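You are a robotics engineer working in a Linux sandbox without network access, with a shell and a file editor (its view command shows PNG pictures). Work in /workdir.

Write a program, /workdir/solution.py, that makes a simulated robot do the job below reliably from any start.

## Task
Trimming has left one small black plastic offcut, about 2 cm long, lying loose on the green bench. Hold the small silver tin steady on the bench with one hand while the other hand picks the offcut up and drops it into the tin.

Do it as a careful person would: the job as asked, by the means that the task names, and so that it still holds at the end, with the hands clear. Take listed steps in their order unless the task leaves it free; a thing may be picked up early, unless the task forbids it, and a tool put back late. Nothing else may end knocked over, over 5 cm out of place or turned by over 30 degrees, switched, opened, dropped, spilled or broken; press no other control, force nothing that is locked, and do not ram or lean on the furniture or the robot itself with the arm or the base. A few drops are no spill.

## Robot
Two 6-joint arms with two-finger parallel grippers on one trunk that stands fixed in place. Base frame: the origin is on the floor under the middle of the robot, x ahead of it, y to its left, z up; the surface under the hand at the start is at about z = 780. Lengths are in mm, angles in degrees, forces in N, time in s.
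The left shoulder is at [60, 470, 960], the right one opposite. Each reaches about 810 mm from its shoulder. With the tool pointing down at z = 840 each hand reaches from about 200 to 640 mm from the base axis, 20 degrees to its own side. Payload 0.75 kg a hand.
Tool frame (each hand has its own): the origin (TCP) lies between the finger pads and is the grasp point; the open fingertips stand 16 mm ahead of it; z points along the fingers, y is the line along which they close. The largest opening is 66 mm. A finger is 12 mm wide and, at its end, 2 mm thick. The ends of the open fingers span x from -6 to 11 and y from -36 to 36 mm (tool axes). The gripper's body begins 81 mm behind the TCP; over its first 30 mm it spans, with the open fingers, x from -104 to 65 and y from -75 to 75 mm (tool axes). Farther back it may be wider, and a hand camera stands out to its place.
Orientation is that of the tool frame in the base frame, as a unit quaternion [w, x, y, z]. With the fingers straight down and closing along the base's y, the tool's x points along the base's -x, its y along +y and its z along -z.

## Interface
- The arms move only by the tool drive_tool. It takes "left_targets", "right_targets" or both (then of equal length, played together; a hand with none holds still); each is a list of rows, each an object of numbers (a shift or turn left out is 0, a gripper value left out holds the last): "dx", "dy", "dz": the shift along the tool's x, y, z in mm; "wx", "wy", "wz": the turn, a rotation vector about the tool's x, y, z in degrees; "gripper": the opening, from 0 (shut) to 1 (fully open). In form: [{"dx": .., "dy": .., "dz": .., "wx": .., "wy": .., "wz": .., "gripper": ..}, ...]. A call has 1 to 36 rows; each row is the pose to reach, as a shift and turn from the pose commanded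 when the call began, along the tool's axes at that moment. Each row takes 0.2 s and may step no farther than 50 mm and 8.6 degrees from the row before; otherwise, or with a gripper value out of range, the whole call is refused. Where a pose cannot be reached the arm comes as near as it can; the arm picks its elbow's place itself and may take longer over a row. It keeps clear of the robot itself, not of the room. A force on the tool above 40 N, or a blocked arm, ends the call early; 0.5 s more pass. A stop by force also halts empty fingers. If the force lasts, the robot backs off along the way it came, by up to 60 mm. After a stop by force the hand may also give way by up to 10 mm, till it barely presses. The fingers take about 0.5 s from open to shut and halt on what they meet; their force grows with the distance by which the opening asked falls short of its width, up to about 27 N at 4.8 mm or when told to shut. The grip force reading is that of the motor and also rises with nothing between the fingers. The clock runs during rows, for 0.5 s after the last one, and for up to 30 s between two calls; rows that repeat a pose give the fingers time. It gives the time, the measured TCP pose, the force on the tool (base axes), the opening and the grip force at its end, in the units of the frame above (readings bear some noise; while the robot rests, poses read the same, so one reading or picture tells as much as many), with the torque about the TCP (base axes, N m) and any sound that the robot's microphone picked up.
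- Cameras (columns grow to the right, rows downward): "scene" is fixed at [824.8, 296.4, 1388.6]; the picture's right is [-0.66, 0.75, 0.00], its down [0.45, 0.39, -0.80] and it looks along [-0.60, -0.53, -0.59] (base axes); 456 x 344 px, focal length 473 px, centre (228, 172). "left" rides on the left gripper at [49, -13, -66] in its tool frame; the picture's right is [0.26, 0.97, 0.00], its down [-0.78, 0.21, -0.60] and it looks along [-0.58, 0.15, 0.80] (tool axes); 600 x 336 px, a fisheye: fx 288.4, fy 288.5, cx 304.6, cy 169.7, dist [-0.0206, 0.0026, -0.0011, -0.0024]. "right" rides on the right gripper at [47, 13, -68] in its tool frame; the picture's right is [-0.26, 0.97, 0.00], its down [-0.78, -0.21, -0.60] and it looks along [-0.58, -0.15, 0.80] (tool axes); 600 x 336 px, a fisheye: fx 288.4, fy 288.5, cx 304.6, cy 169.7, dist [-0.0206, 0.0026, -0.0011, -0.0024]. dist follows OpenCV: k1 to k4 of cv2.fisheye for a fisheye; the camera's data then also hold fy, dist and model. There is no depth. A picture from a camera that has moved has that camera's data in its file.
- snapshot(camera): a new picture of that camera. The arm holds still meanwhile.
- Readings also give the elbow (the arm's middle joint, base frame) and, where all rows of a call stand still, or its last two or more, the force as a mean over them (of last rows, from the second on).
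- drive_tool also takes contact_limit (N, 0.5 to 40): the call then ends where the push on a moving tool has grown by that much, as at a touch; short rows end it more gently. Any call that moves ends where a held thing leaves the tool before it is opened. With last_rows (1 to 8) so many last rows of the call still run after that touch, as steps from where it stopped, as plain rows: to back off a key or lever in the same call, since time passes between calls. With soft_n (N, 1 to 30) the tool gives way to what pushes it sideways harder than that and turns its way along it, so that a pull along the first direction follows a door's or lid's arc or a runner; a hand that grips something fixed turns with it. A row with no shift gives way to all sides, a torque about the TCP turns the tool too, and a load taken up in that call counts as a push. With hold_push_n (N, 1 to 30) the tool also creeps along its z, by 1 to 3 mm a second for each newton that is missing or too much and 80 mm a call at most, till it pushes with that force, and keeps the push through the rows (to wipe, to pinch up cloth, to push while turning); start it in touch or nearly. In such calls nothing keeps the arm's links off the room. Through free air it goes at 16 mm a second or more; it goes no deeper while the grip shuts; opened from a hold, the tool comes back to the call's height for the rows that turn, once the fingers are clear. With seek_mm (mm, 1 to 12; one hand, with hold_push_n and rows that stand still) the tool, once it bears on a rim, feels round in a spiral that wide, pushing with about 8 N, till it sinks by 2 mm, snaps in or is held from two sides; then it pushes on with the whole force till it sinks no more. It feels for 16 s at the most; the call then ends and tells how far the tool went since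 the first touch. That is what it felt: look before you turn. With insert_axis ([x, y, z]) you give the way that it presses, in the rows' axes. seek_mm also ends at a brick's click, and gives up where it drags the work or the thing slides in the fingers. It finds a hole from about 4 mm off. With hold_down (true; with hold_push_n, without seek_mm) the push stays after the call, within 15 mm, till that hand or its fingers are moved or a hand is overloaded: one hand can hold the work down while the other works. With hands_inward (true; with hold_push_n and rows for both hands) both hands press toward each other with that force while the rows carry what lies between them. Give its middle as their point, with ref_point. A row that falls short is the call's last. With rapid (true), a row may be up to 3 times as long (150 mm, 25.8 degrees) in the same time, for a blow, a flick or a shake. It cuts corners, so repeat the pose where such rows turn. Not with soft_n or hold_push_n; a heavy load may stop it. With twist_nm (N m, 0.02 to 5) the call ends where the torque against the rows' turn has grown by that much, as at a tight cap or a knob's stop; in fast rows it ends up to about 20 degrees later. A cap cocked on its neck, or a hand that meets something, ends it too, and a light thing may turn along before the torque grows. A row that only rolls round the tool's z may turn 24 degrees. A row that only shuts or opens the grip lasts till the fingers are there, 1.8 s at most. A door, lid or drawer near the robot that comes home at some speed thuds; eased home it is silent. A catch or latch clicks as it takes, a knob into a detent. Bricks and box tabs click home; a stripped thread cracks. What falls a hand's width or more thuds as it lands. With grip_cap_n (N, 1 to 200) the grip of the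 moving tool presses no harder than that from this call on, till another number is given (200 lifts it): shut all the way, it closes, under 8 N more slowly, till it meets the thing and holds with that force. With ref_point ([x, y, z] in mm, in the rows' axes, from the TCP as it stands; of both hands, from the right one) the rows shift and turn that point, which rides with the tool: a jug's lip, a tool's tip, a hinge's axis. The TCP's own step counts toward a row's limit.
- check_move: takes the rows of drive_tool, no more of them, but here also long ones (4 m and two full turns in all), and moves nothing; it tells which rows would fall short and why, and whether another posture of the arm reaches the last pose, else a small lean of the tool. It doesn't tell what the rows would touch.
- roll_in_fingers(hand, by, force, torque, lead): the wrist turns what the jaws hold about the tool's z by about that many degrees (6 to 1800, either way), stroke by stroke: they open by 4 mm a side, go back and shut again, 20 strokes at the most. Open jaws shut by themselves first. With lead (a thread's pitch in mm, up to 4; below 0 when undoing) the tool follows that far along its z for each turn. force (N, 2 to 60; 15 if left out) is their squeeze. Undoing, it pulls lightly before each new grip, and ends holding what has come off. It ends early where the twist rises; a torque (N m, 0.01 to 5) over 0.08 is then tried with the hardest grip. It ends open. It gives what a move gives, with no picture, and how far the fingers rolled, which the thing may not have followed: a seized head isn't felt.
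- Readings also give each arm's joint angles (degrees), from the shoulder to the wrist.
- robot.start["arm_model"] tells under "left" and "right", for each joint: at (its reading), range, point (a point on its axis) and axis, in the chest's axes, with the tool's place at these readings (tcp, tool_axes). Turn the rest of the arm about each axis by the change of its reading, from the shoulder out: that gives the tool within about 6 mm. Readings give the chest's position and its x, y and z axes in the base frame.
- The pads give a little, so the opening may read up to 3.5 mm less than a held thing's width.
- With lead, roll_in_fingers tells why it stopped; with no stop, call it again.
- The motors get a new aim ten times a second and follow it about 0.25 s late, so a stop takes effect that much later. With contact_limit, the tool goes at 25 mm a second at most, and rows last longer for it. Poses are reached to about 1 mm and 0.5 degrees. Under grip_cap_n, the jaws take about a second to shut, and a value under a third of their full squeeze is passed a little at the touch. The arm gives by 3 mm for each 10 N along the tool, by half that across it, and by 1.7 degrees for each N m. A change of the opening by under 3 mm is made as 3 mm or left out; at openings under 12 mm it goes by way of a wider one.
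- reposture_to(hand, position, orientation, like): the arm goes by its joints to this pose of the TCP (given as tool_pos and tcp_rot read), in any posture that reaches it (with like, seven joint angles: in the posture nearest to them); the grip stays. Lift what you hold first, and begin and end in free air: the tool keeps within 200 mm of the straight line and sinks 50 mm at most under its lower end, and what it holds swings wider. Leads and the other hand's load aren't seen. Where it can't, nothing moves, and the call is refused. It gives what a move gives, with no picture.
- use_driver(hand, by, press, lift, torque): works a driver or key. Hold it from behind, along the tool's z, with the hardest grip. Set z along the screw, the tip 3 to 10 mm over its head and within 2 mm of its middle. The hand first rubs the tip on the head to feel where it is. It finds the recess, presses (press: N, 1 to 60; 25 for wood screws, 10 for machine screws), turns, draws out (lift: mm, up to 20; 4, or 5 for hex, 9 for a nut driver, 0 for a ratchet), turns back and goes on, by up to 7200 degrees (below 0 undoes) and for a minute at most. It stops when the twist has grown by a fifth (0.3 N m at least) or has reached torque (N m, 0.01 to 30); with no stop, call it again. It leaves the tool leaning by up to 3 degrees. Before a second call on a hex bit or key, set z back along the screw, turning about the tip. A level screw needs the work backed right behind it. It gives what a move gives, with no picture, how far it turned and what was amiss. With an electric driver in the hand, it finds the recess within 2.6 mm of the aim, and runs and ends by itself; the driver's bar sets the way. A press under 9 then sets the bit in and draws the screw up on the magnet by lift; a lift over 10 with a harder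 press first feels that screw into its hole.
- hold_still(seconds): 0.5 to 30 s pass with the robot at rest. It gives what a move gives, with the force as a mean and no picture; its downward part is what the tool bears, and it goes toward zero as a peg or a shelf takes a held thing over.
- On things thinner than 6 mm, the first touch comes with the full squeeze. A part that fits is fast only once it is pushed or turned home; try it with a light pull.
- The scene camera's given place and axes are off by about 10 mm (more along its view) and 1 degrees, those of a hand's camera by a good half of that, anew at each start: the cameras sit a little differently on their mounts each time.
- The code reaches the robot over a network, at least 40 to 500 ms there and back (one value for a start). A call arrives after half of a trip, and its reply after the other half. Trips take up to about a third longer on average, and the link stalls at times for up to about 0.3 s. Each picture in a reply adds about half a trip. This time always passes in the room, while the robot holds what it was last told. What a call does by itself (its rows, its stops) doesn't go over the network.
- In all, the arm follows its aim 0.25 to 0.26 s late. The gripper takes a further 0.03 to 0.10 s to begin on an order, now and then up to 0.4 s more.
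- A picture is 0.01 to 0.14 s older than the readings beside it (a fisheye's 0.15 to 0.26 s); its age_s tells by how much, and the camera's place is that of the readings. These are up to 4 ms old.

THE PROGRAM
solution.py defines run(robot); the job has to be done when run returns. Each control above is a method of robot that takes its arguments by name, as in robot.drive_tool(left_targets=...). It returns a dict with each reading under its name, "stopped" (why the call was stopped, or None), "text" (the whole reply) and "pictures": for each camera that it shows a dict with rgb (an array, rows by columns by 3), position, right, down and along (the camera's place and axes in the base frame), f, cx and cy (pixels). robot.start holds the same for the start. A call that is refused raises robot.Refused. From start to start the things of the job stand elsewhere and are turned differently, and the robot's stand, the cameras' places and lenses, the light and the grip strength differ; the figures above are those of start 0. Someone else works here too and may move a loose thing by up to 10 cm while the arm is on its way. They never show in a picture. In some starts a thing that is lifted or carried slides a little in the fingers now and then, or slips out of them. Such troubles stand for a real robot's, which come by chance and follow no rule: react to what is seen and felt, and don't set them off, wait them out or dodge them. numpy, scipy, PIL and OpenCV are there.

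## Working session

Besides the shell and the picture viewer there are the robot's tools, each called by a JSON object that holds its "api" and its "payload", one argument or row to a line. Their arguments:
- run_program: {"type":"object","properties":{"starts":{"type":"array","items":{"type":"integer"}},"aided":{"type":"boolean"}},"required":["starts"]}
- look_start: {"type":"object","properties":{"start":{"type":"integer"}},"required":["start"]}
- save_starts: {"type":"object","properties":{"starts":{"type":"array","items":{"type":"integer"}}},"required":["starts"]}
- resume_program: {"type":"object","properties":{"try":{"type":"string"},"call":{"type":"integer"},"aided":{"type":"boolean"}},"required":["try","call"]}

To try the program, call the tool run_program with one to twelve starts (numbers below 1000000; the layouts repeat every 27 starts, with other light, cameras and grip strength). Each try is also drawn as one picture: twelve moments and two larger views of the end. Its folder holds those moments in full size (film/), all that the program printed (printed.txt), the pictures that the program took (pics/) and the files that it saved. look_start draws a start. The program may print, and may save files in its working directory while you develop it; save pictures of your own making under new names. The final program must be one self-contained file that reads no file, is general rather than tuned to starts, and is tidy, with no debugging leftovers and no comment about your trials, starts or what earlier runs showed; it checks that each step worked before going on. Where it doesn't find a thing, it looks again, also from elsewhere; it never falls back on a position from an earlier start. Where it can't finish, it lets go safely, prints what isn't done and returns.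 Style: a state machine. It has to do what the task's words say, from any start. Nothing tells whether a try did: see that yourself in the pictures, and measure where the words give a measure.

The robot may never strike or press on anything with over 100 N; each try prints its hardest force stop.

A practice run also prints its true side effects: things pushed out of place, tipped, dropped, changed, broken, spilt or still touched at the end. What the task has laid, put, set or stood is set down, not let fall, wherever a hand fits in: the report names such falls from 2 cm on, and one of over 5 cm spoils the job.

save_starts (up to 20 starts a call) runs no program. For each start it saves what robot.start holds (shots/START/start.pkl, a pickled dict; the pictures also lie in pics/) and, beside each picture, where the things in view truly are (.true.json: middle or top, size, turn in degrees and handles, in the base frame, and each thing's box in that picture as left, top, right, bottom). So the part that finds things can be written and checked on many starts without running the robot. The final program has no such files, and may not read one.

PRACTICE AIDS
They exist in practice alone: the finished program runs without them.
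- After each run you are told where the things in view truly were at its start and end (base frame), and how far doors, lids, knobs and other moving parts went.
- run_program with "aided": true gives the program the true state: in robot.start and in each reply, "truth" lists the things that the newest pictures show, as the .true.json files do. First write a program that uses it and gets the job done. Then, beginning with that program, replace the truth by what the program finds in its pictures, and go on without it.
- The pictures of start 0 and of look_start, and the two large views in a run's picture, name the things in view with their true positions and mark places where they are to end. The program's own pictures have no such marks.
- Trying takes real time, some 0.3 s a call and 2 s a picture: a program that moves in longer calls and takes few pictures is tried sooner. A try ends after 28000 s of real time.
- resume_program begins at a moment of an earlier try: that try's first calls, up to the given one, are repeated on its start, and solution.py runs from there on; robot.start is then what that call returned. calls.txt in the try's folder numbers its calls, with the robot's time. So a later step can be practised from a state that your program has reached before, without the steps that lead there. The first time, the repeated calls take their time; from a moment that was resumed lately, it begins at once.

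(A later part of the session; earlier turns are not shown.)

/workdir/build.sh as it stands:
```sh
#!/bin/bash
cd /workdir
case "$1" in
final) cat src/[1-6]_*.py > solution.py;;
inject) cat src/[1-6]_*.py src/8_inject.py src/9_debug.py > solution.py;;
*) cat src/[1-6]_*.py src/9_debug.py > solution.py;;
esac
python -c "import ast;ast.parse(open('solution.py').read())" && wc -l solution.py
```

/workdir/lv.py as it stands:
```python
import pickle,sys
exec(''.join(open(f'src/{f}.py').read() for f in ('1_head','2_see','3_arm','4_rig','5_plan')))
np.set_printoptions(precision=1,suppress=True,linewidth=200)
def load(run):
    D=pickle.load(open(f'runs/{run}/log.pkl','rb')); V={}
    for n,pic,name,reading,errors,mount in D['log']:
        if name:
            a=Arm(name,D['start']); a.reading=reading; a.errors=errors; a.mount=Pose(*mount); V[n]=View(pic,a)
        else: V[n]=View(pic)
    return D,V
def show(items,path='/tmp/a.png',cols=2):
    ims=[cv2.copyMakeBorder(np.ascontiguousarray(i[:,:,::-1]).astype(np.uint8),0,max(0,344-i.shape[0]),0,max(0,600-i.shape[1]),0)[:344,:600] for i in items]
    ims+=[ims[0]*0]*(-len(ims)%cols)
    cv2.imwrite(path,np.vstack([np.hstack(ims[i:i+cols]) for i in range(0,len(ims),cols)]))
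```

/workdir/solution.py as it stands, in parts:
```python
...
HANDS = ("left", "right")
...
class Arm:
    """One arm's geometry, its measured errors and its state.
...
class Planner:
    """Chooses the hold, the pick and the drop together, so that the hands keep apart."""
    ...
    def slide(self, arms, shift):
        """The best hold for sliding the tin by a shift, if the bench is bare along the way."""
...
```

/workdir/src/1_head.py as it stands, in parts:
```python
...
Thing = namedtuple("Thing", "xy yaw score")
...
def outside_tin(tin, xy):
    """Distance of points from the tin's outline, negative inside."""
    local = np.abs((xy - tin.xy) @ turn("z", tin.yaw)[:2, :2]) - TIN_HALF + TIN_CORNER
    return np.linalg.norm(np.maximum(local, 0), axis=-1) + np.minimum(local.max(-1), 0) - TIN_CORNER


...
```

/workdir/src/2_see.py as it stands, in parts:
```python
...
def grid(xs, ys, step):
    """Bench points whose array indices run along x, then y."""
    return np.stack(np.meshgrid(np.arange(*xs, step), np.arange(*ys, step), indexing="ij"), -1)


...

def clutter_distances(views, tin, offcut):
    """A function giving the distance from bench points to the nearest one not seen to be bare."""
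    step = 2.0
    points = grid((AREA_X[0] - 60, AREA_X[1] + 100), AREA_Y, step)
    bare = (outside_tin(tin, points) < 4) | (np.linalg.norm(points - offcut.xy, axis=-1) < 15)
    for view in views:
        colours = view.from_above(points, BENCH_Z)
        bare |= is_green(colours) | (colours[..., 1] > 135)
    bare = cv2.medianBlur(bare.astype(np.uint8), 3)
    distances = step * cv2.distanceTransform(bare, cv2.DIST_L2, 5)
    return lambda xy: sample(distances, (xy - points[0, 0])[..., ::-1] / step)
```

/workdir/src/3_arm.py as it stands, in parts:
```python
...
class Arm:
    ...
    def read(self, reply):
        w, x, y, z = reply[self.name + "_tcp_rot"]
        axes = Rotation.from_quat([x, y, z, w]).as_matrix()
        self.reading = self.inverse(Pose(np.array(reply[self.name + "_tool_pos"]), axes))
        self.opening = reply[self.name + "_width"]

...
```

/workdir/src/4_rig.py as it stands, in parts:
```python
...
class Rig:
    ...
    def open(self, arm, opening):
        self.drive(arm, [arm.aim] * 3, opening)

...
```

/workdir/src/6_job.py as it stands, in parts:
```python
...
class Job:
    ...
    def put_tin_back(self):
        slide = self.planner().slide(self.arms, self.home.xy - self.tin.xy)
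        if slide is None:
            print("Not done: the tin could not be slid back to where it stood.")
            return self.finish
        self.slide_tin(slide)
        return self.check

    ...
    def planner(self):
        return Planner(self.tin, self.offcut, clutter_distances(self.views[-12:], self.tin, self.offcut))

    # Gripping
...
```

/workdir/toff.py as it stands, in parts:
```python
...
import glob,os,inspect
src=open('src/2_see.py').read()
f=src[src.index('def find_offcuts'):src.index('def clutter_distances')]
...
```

```bash
cd /workdir && grep -v "   line\|plan [a-z]* None" runs/021_start182/full.txt | sed -n '/== hold_tin/,$p' | cut -c1-150 | grep -v "travel"; echo; grep -v "   line\|plan [a-z]* None" runs/021_start141/full.txt | sed -n '/== hold_tin/,/== pick/p' | cut -c1-150; cat > /tmp/v.py <<'EOF'
exec(open('/workdir/lv.py').read())
D,V=load('021_start182')
tin=Thing(*D['tin']); off=Thing(*D['offcut']); print(tin)
vs=[V[k] for k in sorted(V) if V[k].arm][-12:]
cl=clutter_distances(vs,tin,off)
pts=grid((450,780),(-20,330),1.0)
m=np.clip(cl(pts)*12,0,255)
im=np.dstack([m,m,m]); im[np.abs(outside_tin(tin,pts))<1]=[255,0,0]
D2,V2=load('021_start141')
import re
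ks=[int(x) for x in re.findall(r'no walls (\d+)',open('runs/021_start141/full.txt').read())]
show([vs[-1].rgb,im]+[V2[k].rgb for k in ks[:1]])
EOF
python /tmp/v.py
```

```text
== hold_tin t 38.3 call 18
   no walls 21 Thing(xy=array([529.6, 145.8]), yaw=np.float64(115.58829457141282), score=1.0) truth [591.0, 159.0, 797.0] 25.0
   no walls 23 Thing(xy=array([529.6, 145.8]), yaw=np.float64(115.58829457141282), score=1.0) truth [611.0, 163.0, 797.0] 26.0
hold_tin: the tin is no longer where it was
== recover t 48.0 call 23
== find_tin t 48.0 call 23
== measure_tin t 51.1 call 25
   sighting 27 True guess 0.98 walls 4 [608.2 160.5] 115.8 misfit 0 truth [611.0, 163.0, 797.0] 26.0 [ 0.6 -0.2  0.5 -2.2  1.1  1.5  0.1 -0.   0. ] mo
== find_offcut t 53.9 call 27
   offcut 31 (array([332.2,  46.4]), 157, np.float64(0.96)) truth [336.0, 47.0, 783.0] 157.0
== make_plan t 59.6 call 31
== make_room t 59.6 call 31
   plan left (98, (array([58.4, -0. ]), 797.0, 270, 0), (0, 0), (array([-32.,  17.]), 822.0, 300, 56))
   no walls 33 Thing(xy=array([608.2, 160.5]), yaw=np.float64(115.77845110555484), score=1.0) truth [611.0, 163.0, 797.0] 26.0
   sighting 35 True guess 1.00 walls 4 [607.3 161.1] 115.8 misfit 0 truth [611.0, 163.0, 797.0] 26.0 [ 0.6 -0.2  0.5 -2.2  1.1  1.5  0.1 -0.   0. ] mo
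   there 38 True truth [611.0, 163.0, 797.0] 26.0
   shut l width 2.3 tip [566.7 140.6 793.5] F [-12.2, 8.5, 1.8]
   sighting 47 True guess 0.99 walls 4 [575.1 127.4] 116.0 misfit 0 truth [578.0, 129.0, 797.0] 26.0 [ 0.6 -0.2  0.5 -2.2  1.1  1.5  0.1 -0.   0. ] mo
== find_offcut t 93.5 call 47
   offcut 51 (array([332.1,  45.9]), 156, np.float64(0.97)) truth [336.0, 47.0, 783.0] 157.0
== make_plan t 98.8 call 51
   plan left (100, (array([58.4, -0. ]), 797.0, 270, 0), (0, 0), (array([-32.,  17.]), 822.0, 300, 56))
== hold_tin t 98.8 call 51
   no walls 53 Thing(xy=array([575.1, 127.4]), yaw=np.float64(115.95995990698623), score=1.0) truth [578.0, 129.0, 797.0] 26.0
   sighting 55 True guess 1.00 walls 4 [574.8 127.5] 115.9 misfit 0 truth [578.0, 129.0, 797.0] 26.0 [ 0.6 -0.2  0.5 -2.2  1.1  1.5  0.1 -0.   0. ] mo
   there 58 True truth [578.0, 129.0, 797.0] 26.0
   shut l width 2.6 tip [547.2 178.9 791.5] F [-6.9, 4.0, 3.2]
== pick t 117.1 call 62
   offcut 65 (array([332.6,  44. ]), 155, np.float64(1.0)) truth [336.0, 47.0, 783.0] 157.0
   shut r width 4.0 tip [334.3  46.  779.8] F [-0.6, -1.3, 3.9]
== drop t 135.2 call 72
   grips [2.6, 4.0] truth [578.0, 130.0, 797.0] 26.0 truth [334.0, 44.0, 841.0] 155.0
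   grips [2.6, 4.0] truth [578.0, 130.0, 797.0] 26.0 truth [576.0, 90.0, 846.0] 55.0
   grips [2.6, 4.0] truth [578.0, 130.0, 797.0] 26.0 truth [575.0, 91.0, 822.0] 55.0
== check t 151.2 call 79
   sighting 83 True guess 0.99 walls 4 [574.8 127.1] 115.7 misfit 0 truth [578.0, 129.0, 797.0] 26.0 [ 0.6 -0.2  0.5 -2.2  1.1  1.5  0.1 -0.   0. ] mo
== put_tin_back t 157.1 call 83
Not done: the tin could not be slid back to where it stood.
== finish t 157.1 call 83
Done: the offcut is in the tin.

== hold_tin t 41.0 call 18
   travel r [ 250. -330. 1020.] miss [-0.7 -0.6  3.1] q [  36.  102. -109.    0.   82.    6.] gaps [187. 183. 350. 508.]
   travel l [427.2 -52.8 859.5] miss [-0.6 -0.5 -1.5] q [ -48.   25.  -36.  -26.   62. -119.] gaps [ 25. 205. 184. 259.]
   no walls 21 Thing(xy=array([463.6, -97.2]), yaw=np.float64(80.30754243840224), score=1.0) truth [462.0, -99.0, 797.0] 170.0
hold_tin: the tin is no longer where it was
== recover t 51.1 call 21
== find_tin t 51.1 call 21
   travel l [ 250.  330. 1020.] miss [-2.   1.4  3.2] q [ -36.  103. -110.   -0.   82.   -6.] gaps [186. 183. 352. 506.]
   travel r [ 404.7 -151.6 1027.1] miss [ 1.2 -0.8 -1.5] q [ 43.  56. -53.  -0.  93.   0.] gaps [189. 275. 202. 343.]
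== measure_tin t 59.2 call 24
   travel r [ 432.6 -127.   968.4] miss [ 0.3  1.2 -0.4] q [ 43.  47. -49.   0.  88.  -0.] gaps [132. 266. 175. 328.]
   sighting 26 True guess 0.98 walls 4 [463.6 -97. ] 80.3 misfit 0 truth [462.0, -99.0, 797.0] 170.0 [-0.6  0.7 -1.   2.3 -1.9 -2.7 -0.2  0.  -0.1] mo
== find_offcut t 61.8 call 26
   travel r [ 513.  -231.4  909.3] miss [ 0.1 -0.2 -3.1] q [ 28.  44. -56.  -0.  78.   0.] gaps [ 70. 312.  83. 463.]
   offcut 28 (array([ 541.3, -216. ]), -162, np.float64(0.94)) truth [540.0, -218.0, 783.0] -162.0
== make_plan t 64.7 call 28
   plan left (56, (array([26.2, 43.4]), 797.0, 0, -30), (180, 0), (array([0., 0.]), 798.0, 0, 46))
== hold_tin t 64.7 call 28
   travel r [ 250. -330. 1020.] miss [-0.7 -0.9  3.8] q [  36.  102. -109.    0.   83.    6.] gaps [187. 184. 350. 506.]
   travel l [427.2 -52.7 859.5] miss [-0.2  1.3 -0.6] q [ -48.   25.  -36.  -26.   62. -119.] gaps [ 26. 206. 183. 261.]
   sighting 31 True guess 1.00 walls 3 [463.5 -99.6] 79.7 misfit 0 truth [462.0, -99.0, 797.0] 170.0 [-0.3 -0.3  0.6  1.  -0.5  0.1 -0.2 -0.1 -0. ] mo
   there 34 True truth [462.0, -99.0, 797.0] 170.0
   shut l width 2.4 tip [427.1 -67.7 797.2] F [-13.7, 13.0, 2.3]
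== pick t 86.6 call 38
Thing(xy=array([574.8, 127.1]), yaw=np.float64(115.74659541125615), score=1.0)
```

View /tmp/a.png

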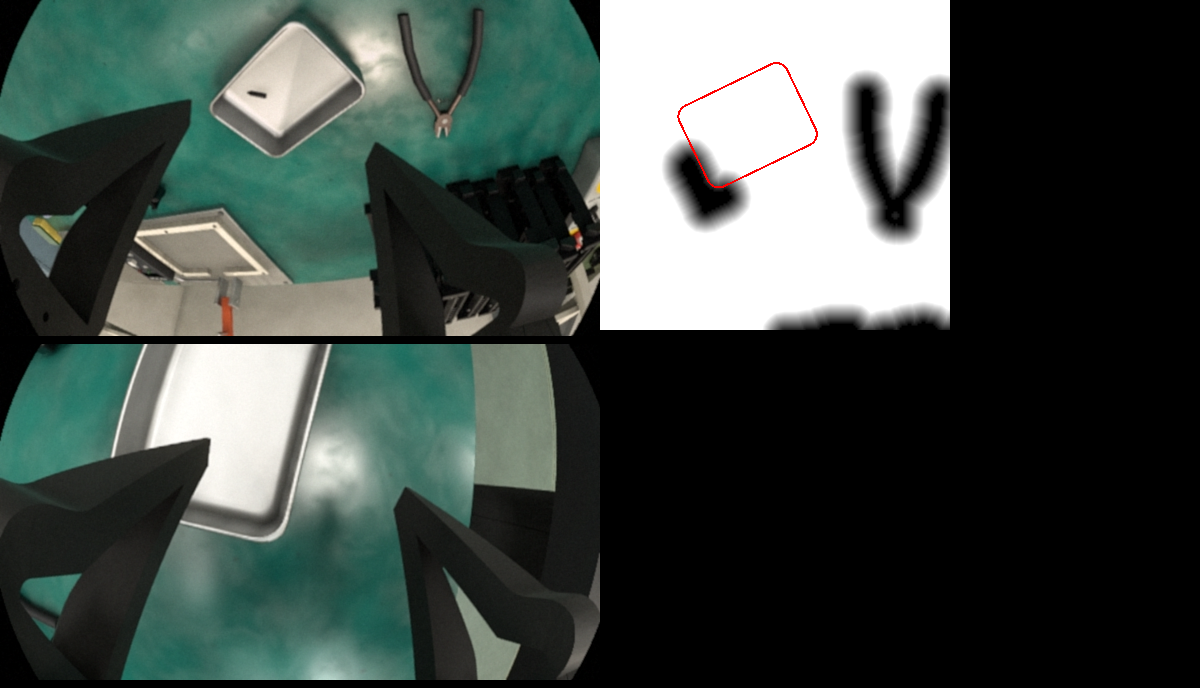

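```bash
cd /workdir && python - <<'EOF'
p='src/2_see.py'; s=open(p).read()
s=s.replace('''def clutter_distances(views, tin, offcut):
    """A function giving the distance from bench points to the nearest one not seen to be bare."""''','''def clutter_distances(views, tin_places, offcut):
    """A function giving the distance from bench points to the nearest one not known to be bare."""''')
s=s.replace('''    bare = (outside_tin(tin, points) < 4) | (np.linalg.norm(points - offcut.xy, axis=-1) < 15)
''','''    bare = np.linalg.norm(points - offcut.xy, axis=-1) < 15
    for tin in tin_places:
        bare |= outside_tin(tin, points) < 4
''')
open(p,'w').write(s)
p='src/6_job.py'; s=open(p).read()
s=s.replace('''        return Planner(self.tin, self.offcut, clutter_distances(self.views[-12:], self.tin, self.offcut))
''','''        clutter = clutter_distances(self.views[-24:], [self.tin, self.home or self.tin], self.offcut)
        return Planner(self.tin, self.offcut, clutter)
''')
s=s.replace('''            print("Not done: the tin could not be slid back to where it stood.")''','''            print("The tin could not be slid back to where it stood.")''')
open(p,'w').write(s)
EOF
cat > /tmp/v.py <<'EOF'
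exec(open('/workdir/lv.py').read())
D,V=load('021_start182')
tin=Thing(*D['tin']); off=Thing(*D['offcut']); home=Thing(np.array([607.3,161.1]),115.8,1)
vs=[V[k] for k in sorted(V) if V[k].arm][-24:]
P=Planner(tin,off,clutter_distances(vs,[tin,home],off))
r=P.slide([Arm(h,D['start']) for h in HANDS],home.xy-tin.xy); print(r and (r.cost,r.arm.name,r.hold))
EOF
python /tmp/v.py; ./build.sh final; awk 'length>120{print FILENAME": "FNR": "length}' solution.py; sed -n '/^class Job/,$p' solution.py
```

```text
(10.81267342003622, 'left', Grasp(place=array([-1.5, 43.4]), z=797.0, yaw=180, lean=12, opening=30.0, cost=np.float64(3.15)))
1275 solution.py
class Job:
    """The state machine. Each state does one step, checks it and returns the next state."""

    MOST_TROUBLES, MOST_STEPS = 12, 100
    HOLD_FORCE, PICK_FORCE = 15.0, 20.0
    # Distance, lean and roll of the looks at the tin that measure an arm; three good ones are enough.
    CALIBRATION_LOOKS = ((290.0, 0.0, 0.0), (220.0, 20.0, 70.0), (220.0, 20.0, -70.0),
                         (250.0, 10.0, 40.0), (250.0, 10.0, -40.0))

    def __init__(self, robot):
        self.rig = Rig(robot)
        self.arms = self.rig.arms
        self.views = []
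        self.fresh = [View(robot.start["pictures"]["scene"])]  # the views since things last changed
        self.tin = self.offcut = self.plan = None
        self.home = None  # where the tin stood, if it had to be slid
        self.calibrated = self.holding = self.hold_was_kept = False
        self.carrying = self.lifted = self.seen_in_tin = False

    def run(self):
        state, steps, troubles = self.find_tin, 0, 0
        while state:
            steps += 1
            if troubles >= self.MOST_TROUBLES or steps > self.MOST_STEPS:
                state = self.give_up
            try:
                state = state()
            except (Trouble, self.rig.robot.Refused) as trouble:
                print(f"{state.__name__}: {trouble}")
                state, troubles = self.recover, troubles + 1

    # States

    def find_tin(self):
        for view in self.search(self.tin):
            guess = guess_tin(view)
            if guess.score > 0.8:
                self.tin = guess
                return self.measure_tin if self.calibrated else self.measure_arms
        raise Trouble("the tin was not found")

    def measure_arms(self):
        sightings = []
        for arm in self.arms:
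            good = 0
            for look in self.CALIBRATION_LOOKS:
                sighting = self.sight(arm, *look) if good < 3 else None
                tin = sighting and calibrate(self.arms, sightings + [sighting])
                if tin:
                    self.tin, good = tin, good + 1
                    sightings.append(sighting)
            if good < 2:
                raise Trouble(f"the {arm.name} hand did not get two looks at the tin that agree")
        self.calibrated = True
        return self.find_offcut

    def measure_tin(self):
        self.look_into_tin()
        return self.make_plan if self.carrying else self.find_offcut

    def find_offcut(self):
        rejected = []
        for _ in self.search(self.offcut):
            seen = [thing for view in self.fresh for thing in find_offcuts(view, self.tin) if thing.score > 0.35]
            seen.sort(key=lambda thing: -sum(other.score for other in seen if agree(thing, other, 35)))
            for thing in seen:
                if outside_tin(self.tin, thing.xy) < 0:
                    if self.lifted:
                        return self.check
                elif not any(agree(thing, other, 25) for other in rejected):
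                    found = self.inspect(thing)
                    if found:
                        self.offcut = found
                        return self.make_plan
                    rejected.append(thing)
        raise Trouble("the offcut was not found")

    def make_plan(self):
        if self.holding or self.carrying:
            old = self.plan
            plan = self.planner().plan(old.holder, old.picker, self.holding and old.hold, self.carrying and old.pick)
        else:
            plan = self.planner().plan_roles(self.arms)
        if plan:
            self.plan = plan
            return self.hold_tin if not self.holding else self.drop if self.carrying else self.pick
        if self.holding:
            self.let_go()
            return self.measure_tin
        return self.put_offcut_back if self.carrying else self.make_room

    def make_room(self):
        """Slide the tin to where one hand can hold it while the other works."""
        slide = self.planner().slide_for_room(self.arms)
        if slide is None:
            raise Trouble("the hands have no room to hold the tin and reach the offcut")
        self.slide_tin(slide)
        return self.find_offcut

    def hold_tin(self):
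        arm = self.plan.holder
        self.pinch_tin(arm, self.plan.hold)
        self.rig.line(arm, shifted(arm.pose, -3 * UP), learn=False)
        self.holding, self.hold_was_kept = True, False
        return self.drop if self.carrying else self.pick

    def pick(self):
        rig, arm, grasp, planned = self.rig, self.plan.picker, self.plan.pick, self.offcut
        rig.travel(arm, backed_off(grasp.pose(planned), PICK_HOVER), grasp.opening)
        seen = self.offcut_near(self.snap(arm), planned)
        if seen is None:
            raise Trouble("the offcut is no longer where it was")
        self.offcut = aligned(seen, planned)
        if not agree(seen, planned, 10, 15):
            return self.make_plan
        goal = grasp.pose(self.offcut)
        rig.line(arm, backed_off(goal, PICK_HOVER / 2), 10.0)
        rig.settle(arm, shifted(goal, 10 * UP))
        rig.touch_down(arm, goal)
        rig.shut(arm, self.PICK_FORCE)
        if not self.grips_offcut():
            raise Trouble("the fingers missed the offcut")
        self.carrying = self.lifted = True
        rig.line(arm, backed_off(goal, PICK_HOVER), 10.0)
        return self.drop

    def drop(self):
        rig, arm, grasp = self.rig, self.plan.picker, self.plan.drop
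        goal = grasp.pose(self.tin)
        self.check_grips()
        rig.travel(arm, at_tip_height(goal, DROP_HOVER_Z))
        self.check_grips()
        rig.settle(arm, at_tip_height(goal, OVER_RIM_Z))
        if grasp.z < RIM_Z - 10:
            rig.enter_tin(arm, goal)
        else:
            rig.settle(arm, goal)
        self.check_grips()
        rig.open(arm, max(grasp.opening, arm.opening + 8))
        self.carrying = False
        rig.park(arm)
        return self.check

    def check(self):
        """Let go of the tin and see that the offcut lies in it."""
        self.let_go()
        for roll in (0.0, 70.0, -70.0):
            seen = find_offcuts(self.look_into_tin(roll), self.tin)
            self.seen_in_tin = any(thing.score > 0.4 and outside_tin(self.tin, thing.xy) < -2 for thing in seen)
            if self.seen_in_tin:
                return self.put_tin_back if self.home and not agree(self.tin, self.home, 25) else self.finish
        raise Trouble("the offcut is not in the tin")

    def put_tin_back(self):
        slide = self.planner().slide(self.arms, self.home.xy - self.tin.xy)
        if slide is None:
            print("The tin could not be slid back to where it stood.")
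            return self.finish
        self.slide_tin(slide)
        return self.check

    def finish(self):
        self.clear_hands()
        print("Done: the offcut is in the tin.")

    def recover(self):
        """Get the hands out of harm's way. A good hold on the tin outlasts one trouble."""
        self.fresh = []
        self.carrying = self.carrying and self.grips_offcut()
        if self.holding and self.grips_wall(self.plan.holder) and not self.hold_was_kept:
            self.hold_was_kept = True
            self.withdraw(self.plan.picker)
            return self.make_plan if self.carrying else self.find_offcut
        self.let_go()
        return self.find_tin

    def put_offcut_back(self):
        """Set the offcut, if it is in the fingers, down where it was taken."""
        if self.carrying:
            rig, arm, goal = self.rig, self.plan.picker, self.plan.pick.pose(self.offcut)
            rig.travel(arm, backed_off(goal, PICK_HOVER))
            rig.settle(arm, shifted(goal, 3 * UP))
            rig.open(arm, self.plan.pick.opening)
            self.carrying = False
        self.let_go()
        return self.find_offcut

    def give_up(self):
        for step in (self.put_offcut_back, self.let_go, self.clear_hands):
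            try:
                step()
            except (Trouble, self.rig.robot.Refused) as trouble:
                print(f"{step.__name__}: {trouble}")
        if self.seen_in_tin:
            print("Not done: the offcut is in the tin, but the tin or a hand is not back in its place.")
        else:
            print("Not done: the offcut has not been seen in the tin.")

    # Looking and planning

    def free_arms(self, xy):
        """The arms with empty hands, the handiest for a place first."""
        free = [arm for arm in self.arms if not (self.holding and arm is self.plan.holder)
                and not (self.carrying and arm is self.plan.picker)]
        return sorted(free, key=lambda arm: np.linalg.norm(arm.shoulder[:2] - xy) + 120 * arm.parked)

    def snap(self, arm=None):
        view = self.rig.snap(arm)
        self.fresh.append(view)
        if arm:
            self.views.append(view)
            arm.learn_mount(view.picture)
        return view

    def look(self, arm, target, distance, lean=0.0, roll=0.0):
        """A picture of a point from this hand, or None where it can't get there."""
        other = self.rig.other(arm)
        if not (self.holding and other is self.plan.holder):
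            self.rig.park(other)
        pose = self.rig.viewpoint(arm, target, distance, lean, roll)
        if pose is None:
            return None
        self.rig.travel(arm, pose, FULL_OPENING)
        return self.snap(arm)

    def search(self, last_seen):
        """Views to look for a thing in: those at hand, then new ones from farther and farther afield."""
        if self.fresh:
            yield self.fresh[-1]
        places = [last_seen.xy] if last_seen else []
        for xy in places + [None] + list(product((310.0, 520.0), (0.0, -270.0, 270.0))):
            if xy is None:
                yield self.snap()
                continue
            for arm in self.free_arms(xy):
                view = self.look(arm, at_height(xy, BENCH_Z), 340.0)
                if view:
                    yield view
                    break

    def sight(self, arm, distance, lean, roll):
        """A sighting of the tin from this hand, which aims anew if the tin is off to one side."""
        for _ in range(2):
            view = self.look(arm, at_height(self.tin.xy, RIM_Z), distance, lean, roll)
            if view is None:
                return None
            guess = aligned(guess_tin(view, self.tin.xy), self.tin)
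            sighting = sight_tin(view, guess, 13.0, 3) if guess.score > 0.75 else None
            if sighting or guess.score < 0.5 or agree(guess, self.tin, 15):
                return sighting
            self.tin = guess
        return None

    def look_into_tin(self, roll=0.0):
        """Measure the tin's place from above; returns the view."""
        for arm in self.free_arms(self.tin.xy):
            sighting = self.sight(arm, 240.0, -20.0, roll)
            seen = sighting and locate_tin(sighting)
            if seen:
                self.tin = seen
                return sighting.view
        raise Trouble("the tin is not where it was seen")

    def confirm_tin(self, arm, hover):
        """See from just over the tin, or else from a little farther back, that it is still in place."""
        for pose in filter(arm.reaches, (hover, shifted(hover, 30 * UP + 30 * hover.axes[:, 0]))):
            self.rig.travel(arm, pose, FULL_OPENING)
            sighting = sight_tin(self.snap(arm), self.tin, 8.0, 2)
            seen = sighting and locate_tin(sighting)
            if seen and agree(seen, self.tin, 10, 6):
                self.tin = seen
                return
        raise Trouble("the tin is no longer where it was")

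    def offcut_near(self, view, expected):
        near = [thing for thing in find_offcuts(view, self.tin)
                if thing.score > 0.5 and agree(thing, expected, 130) and outside_tin(self.tin, thing.xy) > 0]
        return max(near, key=lambda thing: thing.score - np.linalg.norm(thing.xy - expected.xy) / 250, default=None)

    def inspect(self, thing):
        """The offcut as a close look shows it, if that is what the thing is."""
        for arm in self.free_arms(thing.xy):
            view = self.look(arm, at_height(thing.xy, OFFCUT_Z), 210.0)
            if view:
                return self.offcut_near(view, thing)
        return None

    def planner(self):
        clutter = clutter_distances(self.views[-24:], [self.tin, self.home or self.tin], self.offcut)
        return Planner(self.tin, self.offcut, clutter)

    # Gripping

    def pinch_tin(self, arm, grasp):
        rig = self.rig
        rig.park(rig.other(arm))
        self.confirm_tin(arm, shifted(grasp.pose(self.tin), HOLD_HOVER * UP))
        goal = grasp.pose(self.tin)
        rig.open(arm, grasp.opening)
        rig.settle(arm, at_tip_height(goal, OVER_RIM_Z))
        if not tin_is_there(rig.snap(arm), self.tin):
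            raise Trouble("the tin is no longer under the fingers")
        rig.enter_tin(arm, goal)
        rig.shut(arm, self.HOLD_FORCE)
        if not self.grips_wall(arm):
            raise Trouble("the fingers did not take the tin's wall")

    def slide_tin(self, slide):
        self.pinch_tin(slide.arm, slide.hold)
        self.home = self.home or self.tin
        self.tin = goal = self.tin._replace(xy=self.tin.xy + slide.shift)
        self.rig.line(slide.arm, shifted(slide.arm.pose, at_height(slide.shift, 0.0)), 5.0, learn=False)
        self.let_go()
        self.look_into_tin()
        if not agree(self.tin, goal, 20):
            raise Trouble("the tin did not slide along")

    @staticmethod
    def grips_wall(arm):
        return 0.8 < arm.opening < 5.0

    def grips_offcut(self):
        return 1.5 < self.plan.picker.opening < self.plan.pick.opening - 8

    def check_grips(self):
        if not self.grips_offcut():
            raise Trouble("the offcut slipped out of the fingers")
        if not self.grips_wall(self.plan.holder):
            raise Trouble("the hold on the tin was lost")

    def withdraw(self, arm):
        """Open a hand, unless it carries the offcut, and lift it clear."""
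        if arm.opening < DROP_OPENING - 2 and not (self.carrying and arm is self.plan.picker):
            self.rig.open(arm, DROP_OPENING)
        self.rig.rise(arm)

    def let_go(self):
        self.holding, self.fresh = False, []
        for arm in self.arms:
            self.withdraw(arm)

    def clear_hands(self):
        for arm in self.arms:
            self.rig.park(arm)


def run(robot):
    Job(robot).run()
```

{"api": "run_program", "payload": {
  "starts": [540,541,542,543,544,545,546,547,548,549,550,551]
}}

```text
start 540: the program ran to its end; ended at 121 s after 60 calls; force stops 0; side effects: none; picture: runs/022_start540/film.png
truly, at the start (base frame, mm): offcut tin middle [419.0, -40.0, 797.0], turned 78.0 degrees; black nipper handle middle [656.0, -41.0, 785.0], turned to 20.0 degrees (shut 0.0, open 20.0); sprue nippers middle [663.0, -82.0, 785.0], turned 6.0 degrees; plastic frame middle [655.0, -243.0, 798.0], turned -94.0 degrees
truly, at the end (base frame, mm): offcut tin middle [450.0, -108.0, 797.0], turned 76.0 degrees; plastic offcut middle [461.0, -129.0, 787.0], turned -107.0 degrees
truly, parts that move: black nipper handle turns from 0 (shut) to 20 (open) degrees: 20 at the start, 20 to 20 on the way, 20 at the end; gauge switch slides from 0 (shut) to 18 (open) mm: 0 at the start, 0 to 0 on the way, 0 at the end
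hold_tin: the tin is no longer where it was
Done: the offcut is in the tin.

start 541: the program ran to its end; ended at 94 s after 46 calls; force stops 0; side effects: none; picture: runs/022_start541/film.png
truly, at the start (base frame, mm): offcut tin middle [313.0, 114.0, 797.0], turned -50.0 degrees; plastic offcut middle [282.0, -66.0, 783.0], turned -71.0 degrees; plastic frame middle [555.0, -193.0, 798.0], turned -94.0 degrees; sprue nippers middle [563.0, 150.0, 785.0], turned 6.0 degrees; black nipper handle middle [556.0, 191.0, 785.0], turned to 20.0 degrees (shut 0.0, open 20.0)
truly, at the end (base frame, mm): offcut tin middle [315.0, 112.0, 797.0], turned -50.0 degrees; plastic offcut middle [312.0, 96.0, 787.0], turned -79.0 degrees; black nipper handle middle [556.0, 191.0, 785.0], turned to 20.0 degrees (shut 0.0, open 20.0); plastic frame middle [555.0, -193.0, 798.0], turned -94.0 degrees; sprue nippers middle [563.0, 150.0, 785.0], turned 6.0 degrees; top drawer middle [376.0, -525.0, 650.0], slid to 0.0 (shut 0.0, open 380.0)
truly, parts that move: black nipper handle turns from 0 (shut) to 20 (open) degrees: 20 at the start, 20 to 20 on the way, 20 at the end; top drawer slides from 0 (shut) to 380 (open) mm: 0 at the start, 0 to 0 on the way, 0 at the end
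Done: the offcut is in the tin.

start 542: the program ran to its end; ended at 107 s after 47 calls; force stops 0; side effects: none; picture: runs/022_start542/film.png
truly, at the start (base frame, mm): offcut tin middle [302.0, 30.0, 797.0], turned 105.0 degrees; plastic offcut middle [302.0, -240.0, 783.0], turned 5.0 degrees; sprue nippers middle [473.0, 102.0, 785.0], turned 6.0 degrees; black nipper handle middle [466.0, 143.0, 785.0], turned to 20.0 degrees (shut 0.0, open 20.0); plastic frame middle [605.0, -193.0, 798.0], turned -94.0 degrees; blue wiping cloth middle [615.0, -570.0, 783.0], its own corners [[551.0, -513.0, 781.0], [550.0, -519.0, 783.0], [553.0, -519.0, 784.0], [556.0, -514.0, 786.0]], 27% lying open; gauge switch middle [810.0, -312.0, 833.0], slid to 0.0 (shut 0.0, open 18.0)
truly, at the end (base frame, mm): offcut tin middle [302.0, 29.0, 797.0], turned 105.0 degrees; plastic offcut middle [292.0, 9.0, 787.0], turned 15.0 degrees; black nipper handle middle [466.0, 143.0, 785.0], turned to 20.0 degrees (shut 0.0, open 20.0); sprue nippers middle [473.0, 102.0, 785.0], turned 6.0 degrees
truly, parts that move: black nipper handle turns from 0 (shut) to 20 (open) degrees: 20 at the start, 20 to 20 on the way, 20 at the end; gauge switch slides from 0 (shut) to 18 (open) mm: 0 at the start, 0 to 0 on the way, 0 at the end; top drawer slides from 0 (shut) to 380 (open) mm: 0 at the start, 0 to 0 on the way, 0 at the end; middle drawer slides from 0 (shut) to 380 (open) mm: 0 at the start, 0 to 0 on the way, 0 at the end
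Done: the offcut is in the tin.

start 543: the program ran to its end; ended at 112 s after 59 calls; force stops 0; side effects: none; picture: runs/022_start543/film.png
truly, at the start (base frame, mm): offcut tin middle [354.0, 80.0, 797.0], turned 13.0 degrees; plastic offcut middle [516.0, -60.0, 783.0], turned -87.0 degrees; plastic frame middle [605.0, -193.0, 798.0], turned -94.0 degrees
truly, at the end (base frame, mm): offcut tin middle [333.0, 23.0, 797.0], turned 13.0 degrees; plastic offcut middle [324.0, -10.0, 787.0], turned -77.0 degrees; plastic frame middle [605.0, -193.0, 798.0], turned -94.0 degrees
truly, parts that move: black nipper handle turns from 0 (shut) to 20 (open) degrees: 20 at the start, 20 to 20 on the way, 20 at the end; gauge switch slides from 0 (shut) to 18 (open) mm: 0 at the start, 0 to 0 on the way, 0 at the end
hold_tin: the tin is no longer where it was
Done: the offcut is in the tin.

start 544: the program ran to its end; ended at 156 s after 66 calls; force stops 0; side effects: none; picture: runs/022_start544/film.png
truly, at the start (base frame, mm): offcut tin middle [415.0, 181.0, 797.0], turned 33.0 degrees; plastic offcut middle [524.0, 124.0, 783.0], turned -179.0 degrees; black nipper handle middle [606.0, 296.0, 785.0], turned to 20.0 degrees (shut 0.0, open 20.0); sprue nippers middle [613.0, 254.0, 785.0], turned 6.0 degrees; plastic frame middle [605.0, -193.0, 798.0], turned -94.0 degrees
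truly, at the end (base frame, mm): offcut tin middle [369.0, 202.0, 797.0], turned 35.0 degrees; plastic offcut middle [359.0, 232.0, 787.0], turned -85.0 degrees; black nipper handle middle [606.0, 296.0, 785.0], turned to 20.0 degrees (shut 0.0, open 20.0); sprue nippers middle [613.0, 254.0, 785.0], turned 6.0 degrees
truly, parts that move: black nipper handle turns from 0 (shut) to 20 (open) degrees: 20 at the start, 20 to 20 on the way, 20 at the end
hold_tin: the tin is no longer where it was
Done: the offcut is in the tin.

start 545: the program ran to its end; ended at 90 s after 46 calls; force stops 0; side effects: none; picture: runs/022_start545/film.png
truly, at the start (base frame, mm): offcut tin middle [437.0, 87.0, 797.0], turned -36.0 degrees; plastic offcut middle [386.0, -68.0, 783.0], turned 90.0 degrees; black nipper handle middle [606.0, 75.0, 785.0], turned to 20.0 degrees (shut 0.0, open 20.0); sprue nippers middle [613.0, 34.0, 785.0], turned 6.0 degrees; plastic frame middle [605.0, -193.0, 798.0], turned -94.0 degrees
truly, at the end (base frame, mm): offcut tin middle [437.0, 87.0, 797.0], turned -36.0 degrees; plastic offcut middle [433.0, 52.0, 787.0], turned 54.0 degrees
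truly, parts that move: black nipper handle turns from 0 (shut) to 20 (open) degrees: 20 at the start, 20 to 20 on the way, 20 at the end
Done: the offcut is in the tin.

start 546: the program ran to its end; ended at 127 s after 64 calls; force stops 0; side effects: none; picture: runs/022_start546/film.png
truly, at the start (base frame, mm): offcut tin middle [462.0, -99.0, 797.0], turned 170.0 degrees; plastic offcut middle [540.0, -218.0, 783.0], turned -162.0 degrees; plastic frame middle [655.0, -243.0, 798.0], turned -94.0 degrees; blue wiping cloth middle [665.0, -620.0, 783.0], its own corners [[601.0, -563.0, 781.0], [600.0, -569.0, 783.0], [603.0, -569.0, 784.0], [606.0, -564.0, 786.0]], 27% lying open; top drawer middle [476.0, -575.0, 650.0], slid to 0.0 (shut 0.0, open 380.0)
truly, at the end (base frame, mm): offcut tin middle [476.0, -10.0, 797.0], turned 171.0 degrees; plastic offcut middle [478.0, -19.0, 787.0], turned -100.0 degrees
truly, parts that move: top drawer slides from 0 (shut) to 380 (open) mm: 0 at the start, 0 to 0 on the way, 0 at the end; black nipper handle turns from 0 (shut) to 20 (open) degrees: 20 at the start, 20 to 20 on the way, 20 at the end; gauge switch slides from 0 (shut) to 18 (open) mm: 0 at the start, 0 to 0 on the way, 0 at the end
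hold_tin: the tin is no longer under the fingers
Done: the offcut is in the tin.

start 547: the program ran to its end; ended at 138 s after 66 calls; force stops 0; side effects: none; picture: runs/022_start547/film.png
truly, at the start (base frame, mm): offcut tin middle [317.0, -49.0, 797.0], turned 153.0 degrees; sprue nippers middle [563.0, -7.0, 785.0], turned 6.0 degrees; black nipper handle middle [556.0, 35.0, 785.0], turned to 20.0 degrees (shut 0.0, open 20.0); plastic frame middle [555.0, -193.0, 798.0], turned -94.0 degrees; blue wiping cloth middle [565.0, -570.0, 783.0], its own corners [[501.0, -513.0, 781.0], [500.0, -519.0, 783.0], [503.0, -519.0, 784.0], [506.0, -514.0, 786.0]], 27% lying open
truly, at the end (base frame, mm): offcut tin middle [325.0, 14.0, 797.0], turned 153.0 degrees; plastic offcut middle [329.0, -5.0, 787.0], turned -24.0 degrees; plastic frame middle [555.0, -193.0, 798.0], turned -94.0 degrees; top drawer middle [376.0, -525.0, 650.0], slid to 0.0 (shut 0.0, open 380.0)
truly, parts that move: black nipper handle turns from 0 (shut) to 20 (open) degrees: 20 at the start, 20 to 20 on the way, 20 at the end; top drawer slides from 0 (shut) to 380 (open) mm: 0 at the start, 0 to 0 on the way, 0 at the end; count key slides from 0 (shut) to 5 (open) mm: -0 at the start, -0 to -0 on the way, -0 at the end; gauge switch slides from 0 (shut) to 18 (open) mm: 0 at the start, 0 to 0 on the way, 0 at the end
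hold_tin: the tin is no longer where it was
Done: the offcut is in the tin.

start 548: the program ran to its end; ended at 101 s after 48 calls; force stops 0; side effects: none; picture: runs/022_start548/film.png
truly, at the start (base frame, mm): offcut tin middle [352.0, -12.0, 797.0], turned 174.0 degrees; plastic offcut middle [543.0, -308.0, 783.0], turned -178.0 degrees; plastic frame middle [655.0, -193.0, 798.0], turned -94.0 degrees
truly, at the end (base frame, mm): offcut tin middle [352.0, -13.0, 797.0], turned 174.0 degrees; plastic offcut middle [337.0, -24.0, 787.0], turned -158.0 degrees
truly, parts that move: black nipper handle turns from 0 (shut) to 20 (open) degrees: 20 at the start, 20 to 20 on the way, 20 at the end; top drawer slides from 0 (shut) to 380 (open) mm: 0 at the start, 0 to 0 on the way, 0 at the end; gauge switch slides from 0 (shut) to 18 (open) mm: 0 at the start, 0 to 0 on the way, 0 at the end
Done: the offcut is in the tin.

start 549: the program ran to its end; ended at 90 s after 46 calls; force stops 0; side effects: none; picture: runs/022_start549/film.png
truly, at the start (base frame, mm): offcut tin middle [343.0, 48.0, 797.0], turned 170.0 degrees; plastic offcut middle [374.0, -103.0, 783.0], turned 151.0 degrees; black nipper handle middle [531.0, 93.0, 785.0], turned to 20.0 degrees (shut 0.0, open 20.0); sprue nippers middle [538.0, 51.0, 785.0], turned 6.0 degrees
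truly, at the end (base frame, mm): offcut tin middle [343.0, 47.0, 797.0], turned 170.0 degrees; plastic offcut middle [326.0, 33.0, 787.0], turned 168.0 degrees; black nipper handle middle [531.0, 93.0, 785.0], turned to 20.0 degrees (shut 0.0, open 20.0)
truly, parts that move: black nipper handle turns from 0 (shut) to 20 (open) degrees: 20 at the start, 20 to 20 on the way, 20 at the end
Done: the offcut is in the tin.

start 550: the program ran to its end; ended at 105 s after 51 calls; force stops 0; side effects: none; picture: runs/022_start550/film.png
truly, at the start (base frame, mm): offcut tin middle [369.0, -125.0, 797.0], turned -14.0 degrees; plastic offcut middle [371.0, -237.0, 783.0], turned -168.0 degrees; sprue nippers middle [613.0, 7.0, 785.0], turned 6.0 degrees; black nipper handle middle [606.0, 48.0, 785.0], turned to 20.0 degrees (shut 0.0, open 20.0); plastic frame middle [605.0, -193.0, 798.0], turned -94.0 degrees; blue wiping cloth middle [615.0, -570.0, 783.0], its own corners [[551.0, -513.0, 781.0], [550.0, -519.0, 783.0], [553.0, -519.0, 784.0], [556.0, -514.0, 786.0]], 27% lying open
truly, at the end (base frame, mm): offcut tin middle [370.0, -128.0, 797.0], turned -14.0 degrees; plastic offcut middle [381.0, -146.0, 787.0], turned -12.0 degrees
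truly, parts that move: black nipper handle turns from 0 (shut) to 20 (open) degrees: 20 at the start, 20 to 20 on the way, 20 at the end; top drawer slides from 0 (shut) to 380 (open) mm: 0 at the start, 0 to 0 on the way, 0 at the end; gauge switch slides from 0 (shut) to 18 (open) mm: 0 at the start, 0 to 0 on the way, 0 at the end
Done: the offcut is in the tin.

start 551: the program ran to its end; ended at 91 s after 49 calls; force stops 0; side effects: none; picture: runs/022_start551/film.png
truly, at the start (base frame, mm): offcut tin middle [315.0, 84.0, 797.0], turned 149.0 degrees; plastic offcut middle [262.0, -233.0, 783.0], turned 159.0 degrees; plastic frame middle [555.0, -143.0, 798.0], turned -94.0 degrees; black nipper handle middle [556.0, 49.0, 785.0], turned to 20.0 degrees (shut 0.0, open 20.0); sprue nippers middle [563.0, 7.0, 785.0], turned 6.0 degrees
truly, at the end (base frame, mm): offcut tin middle [315.0, 82.0, 797.0], turned 149.0 degrees; plastic offcut middle [292.0, 76.0, 787.0], turned 176.0 degrees; top drawer middle [376.0, -475.0, 650.0], slid to 0.0 (shut 0.0, open 380.0); plastic frame middle [555.0, -143.0, 798.0], turned -94.0 degrees; blue wiping cloth middle [565.0, -520.0, 783.0], its own corners [[501.0, -463.0, 781.0], [500.0, -469.0, 783.0], [503.0, -469.0, 784.0], [506.0, -464.0, 786.0]], 27% lying open
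truly, parts that move: black nipper handle turns from 0 (shut) to 20 (open) degrees: 20 at the start, 20 to 20 on the way, 20 at the end; top drawer slides from 0 (shut) to 380 (open) mm: 0 at the start, 0 to 0 on the way, 0 at the end; middle drawer slides from 0 (shut) to 380 (open) mm: 0 at the start, 0 to 0 on the way, 0 at the end
Done: the offcut is in the tin.
```

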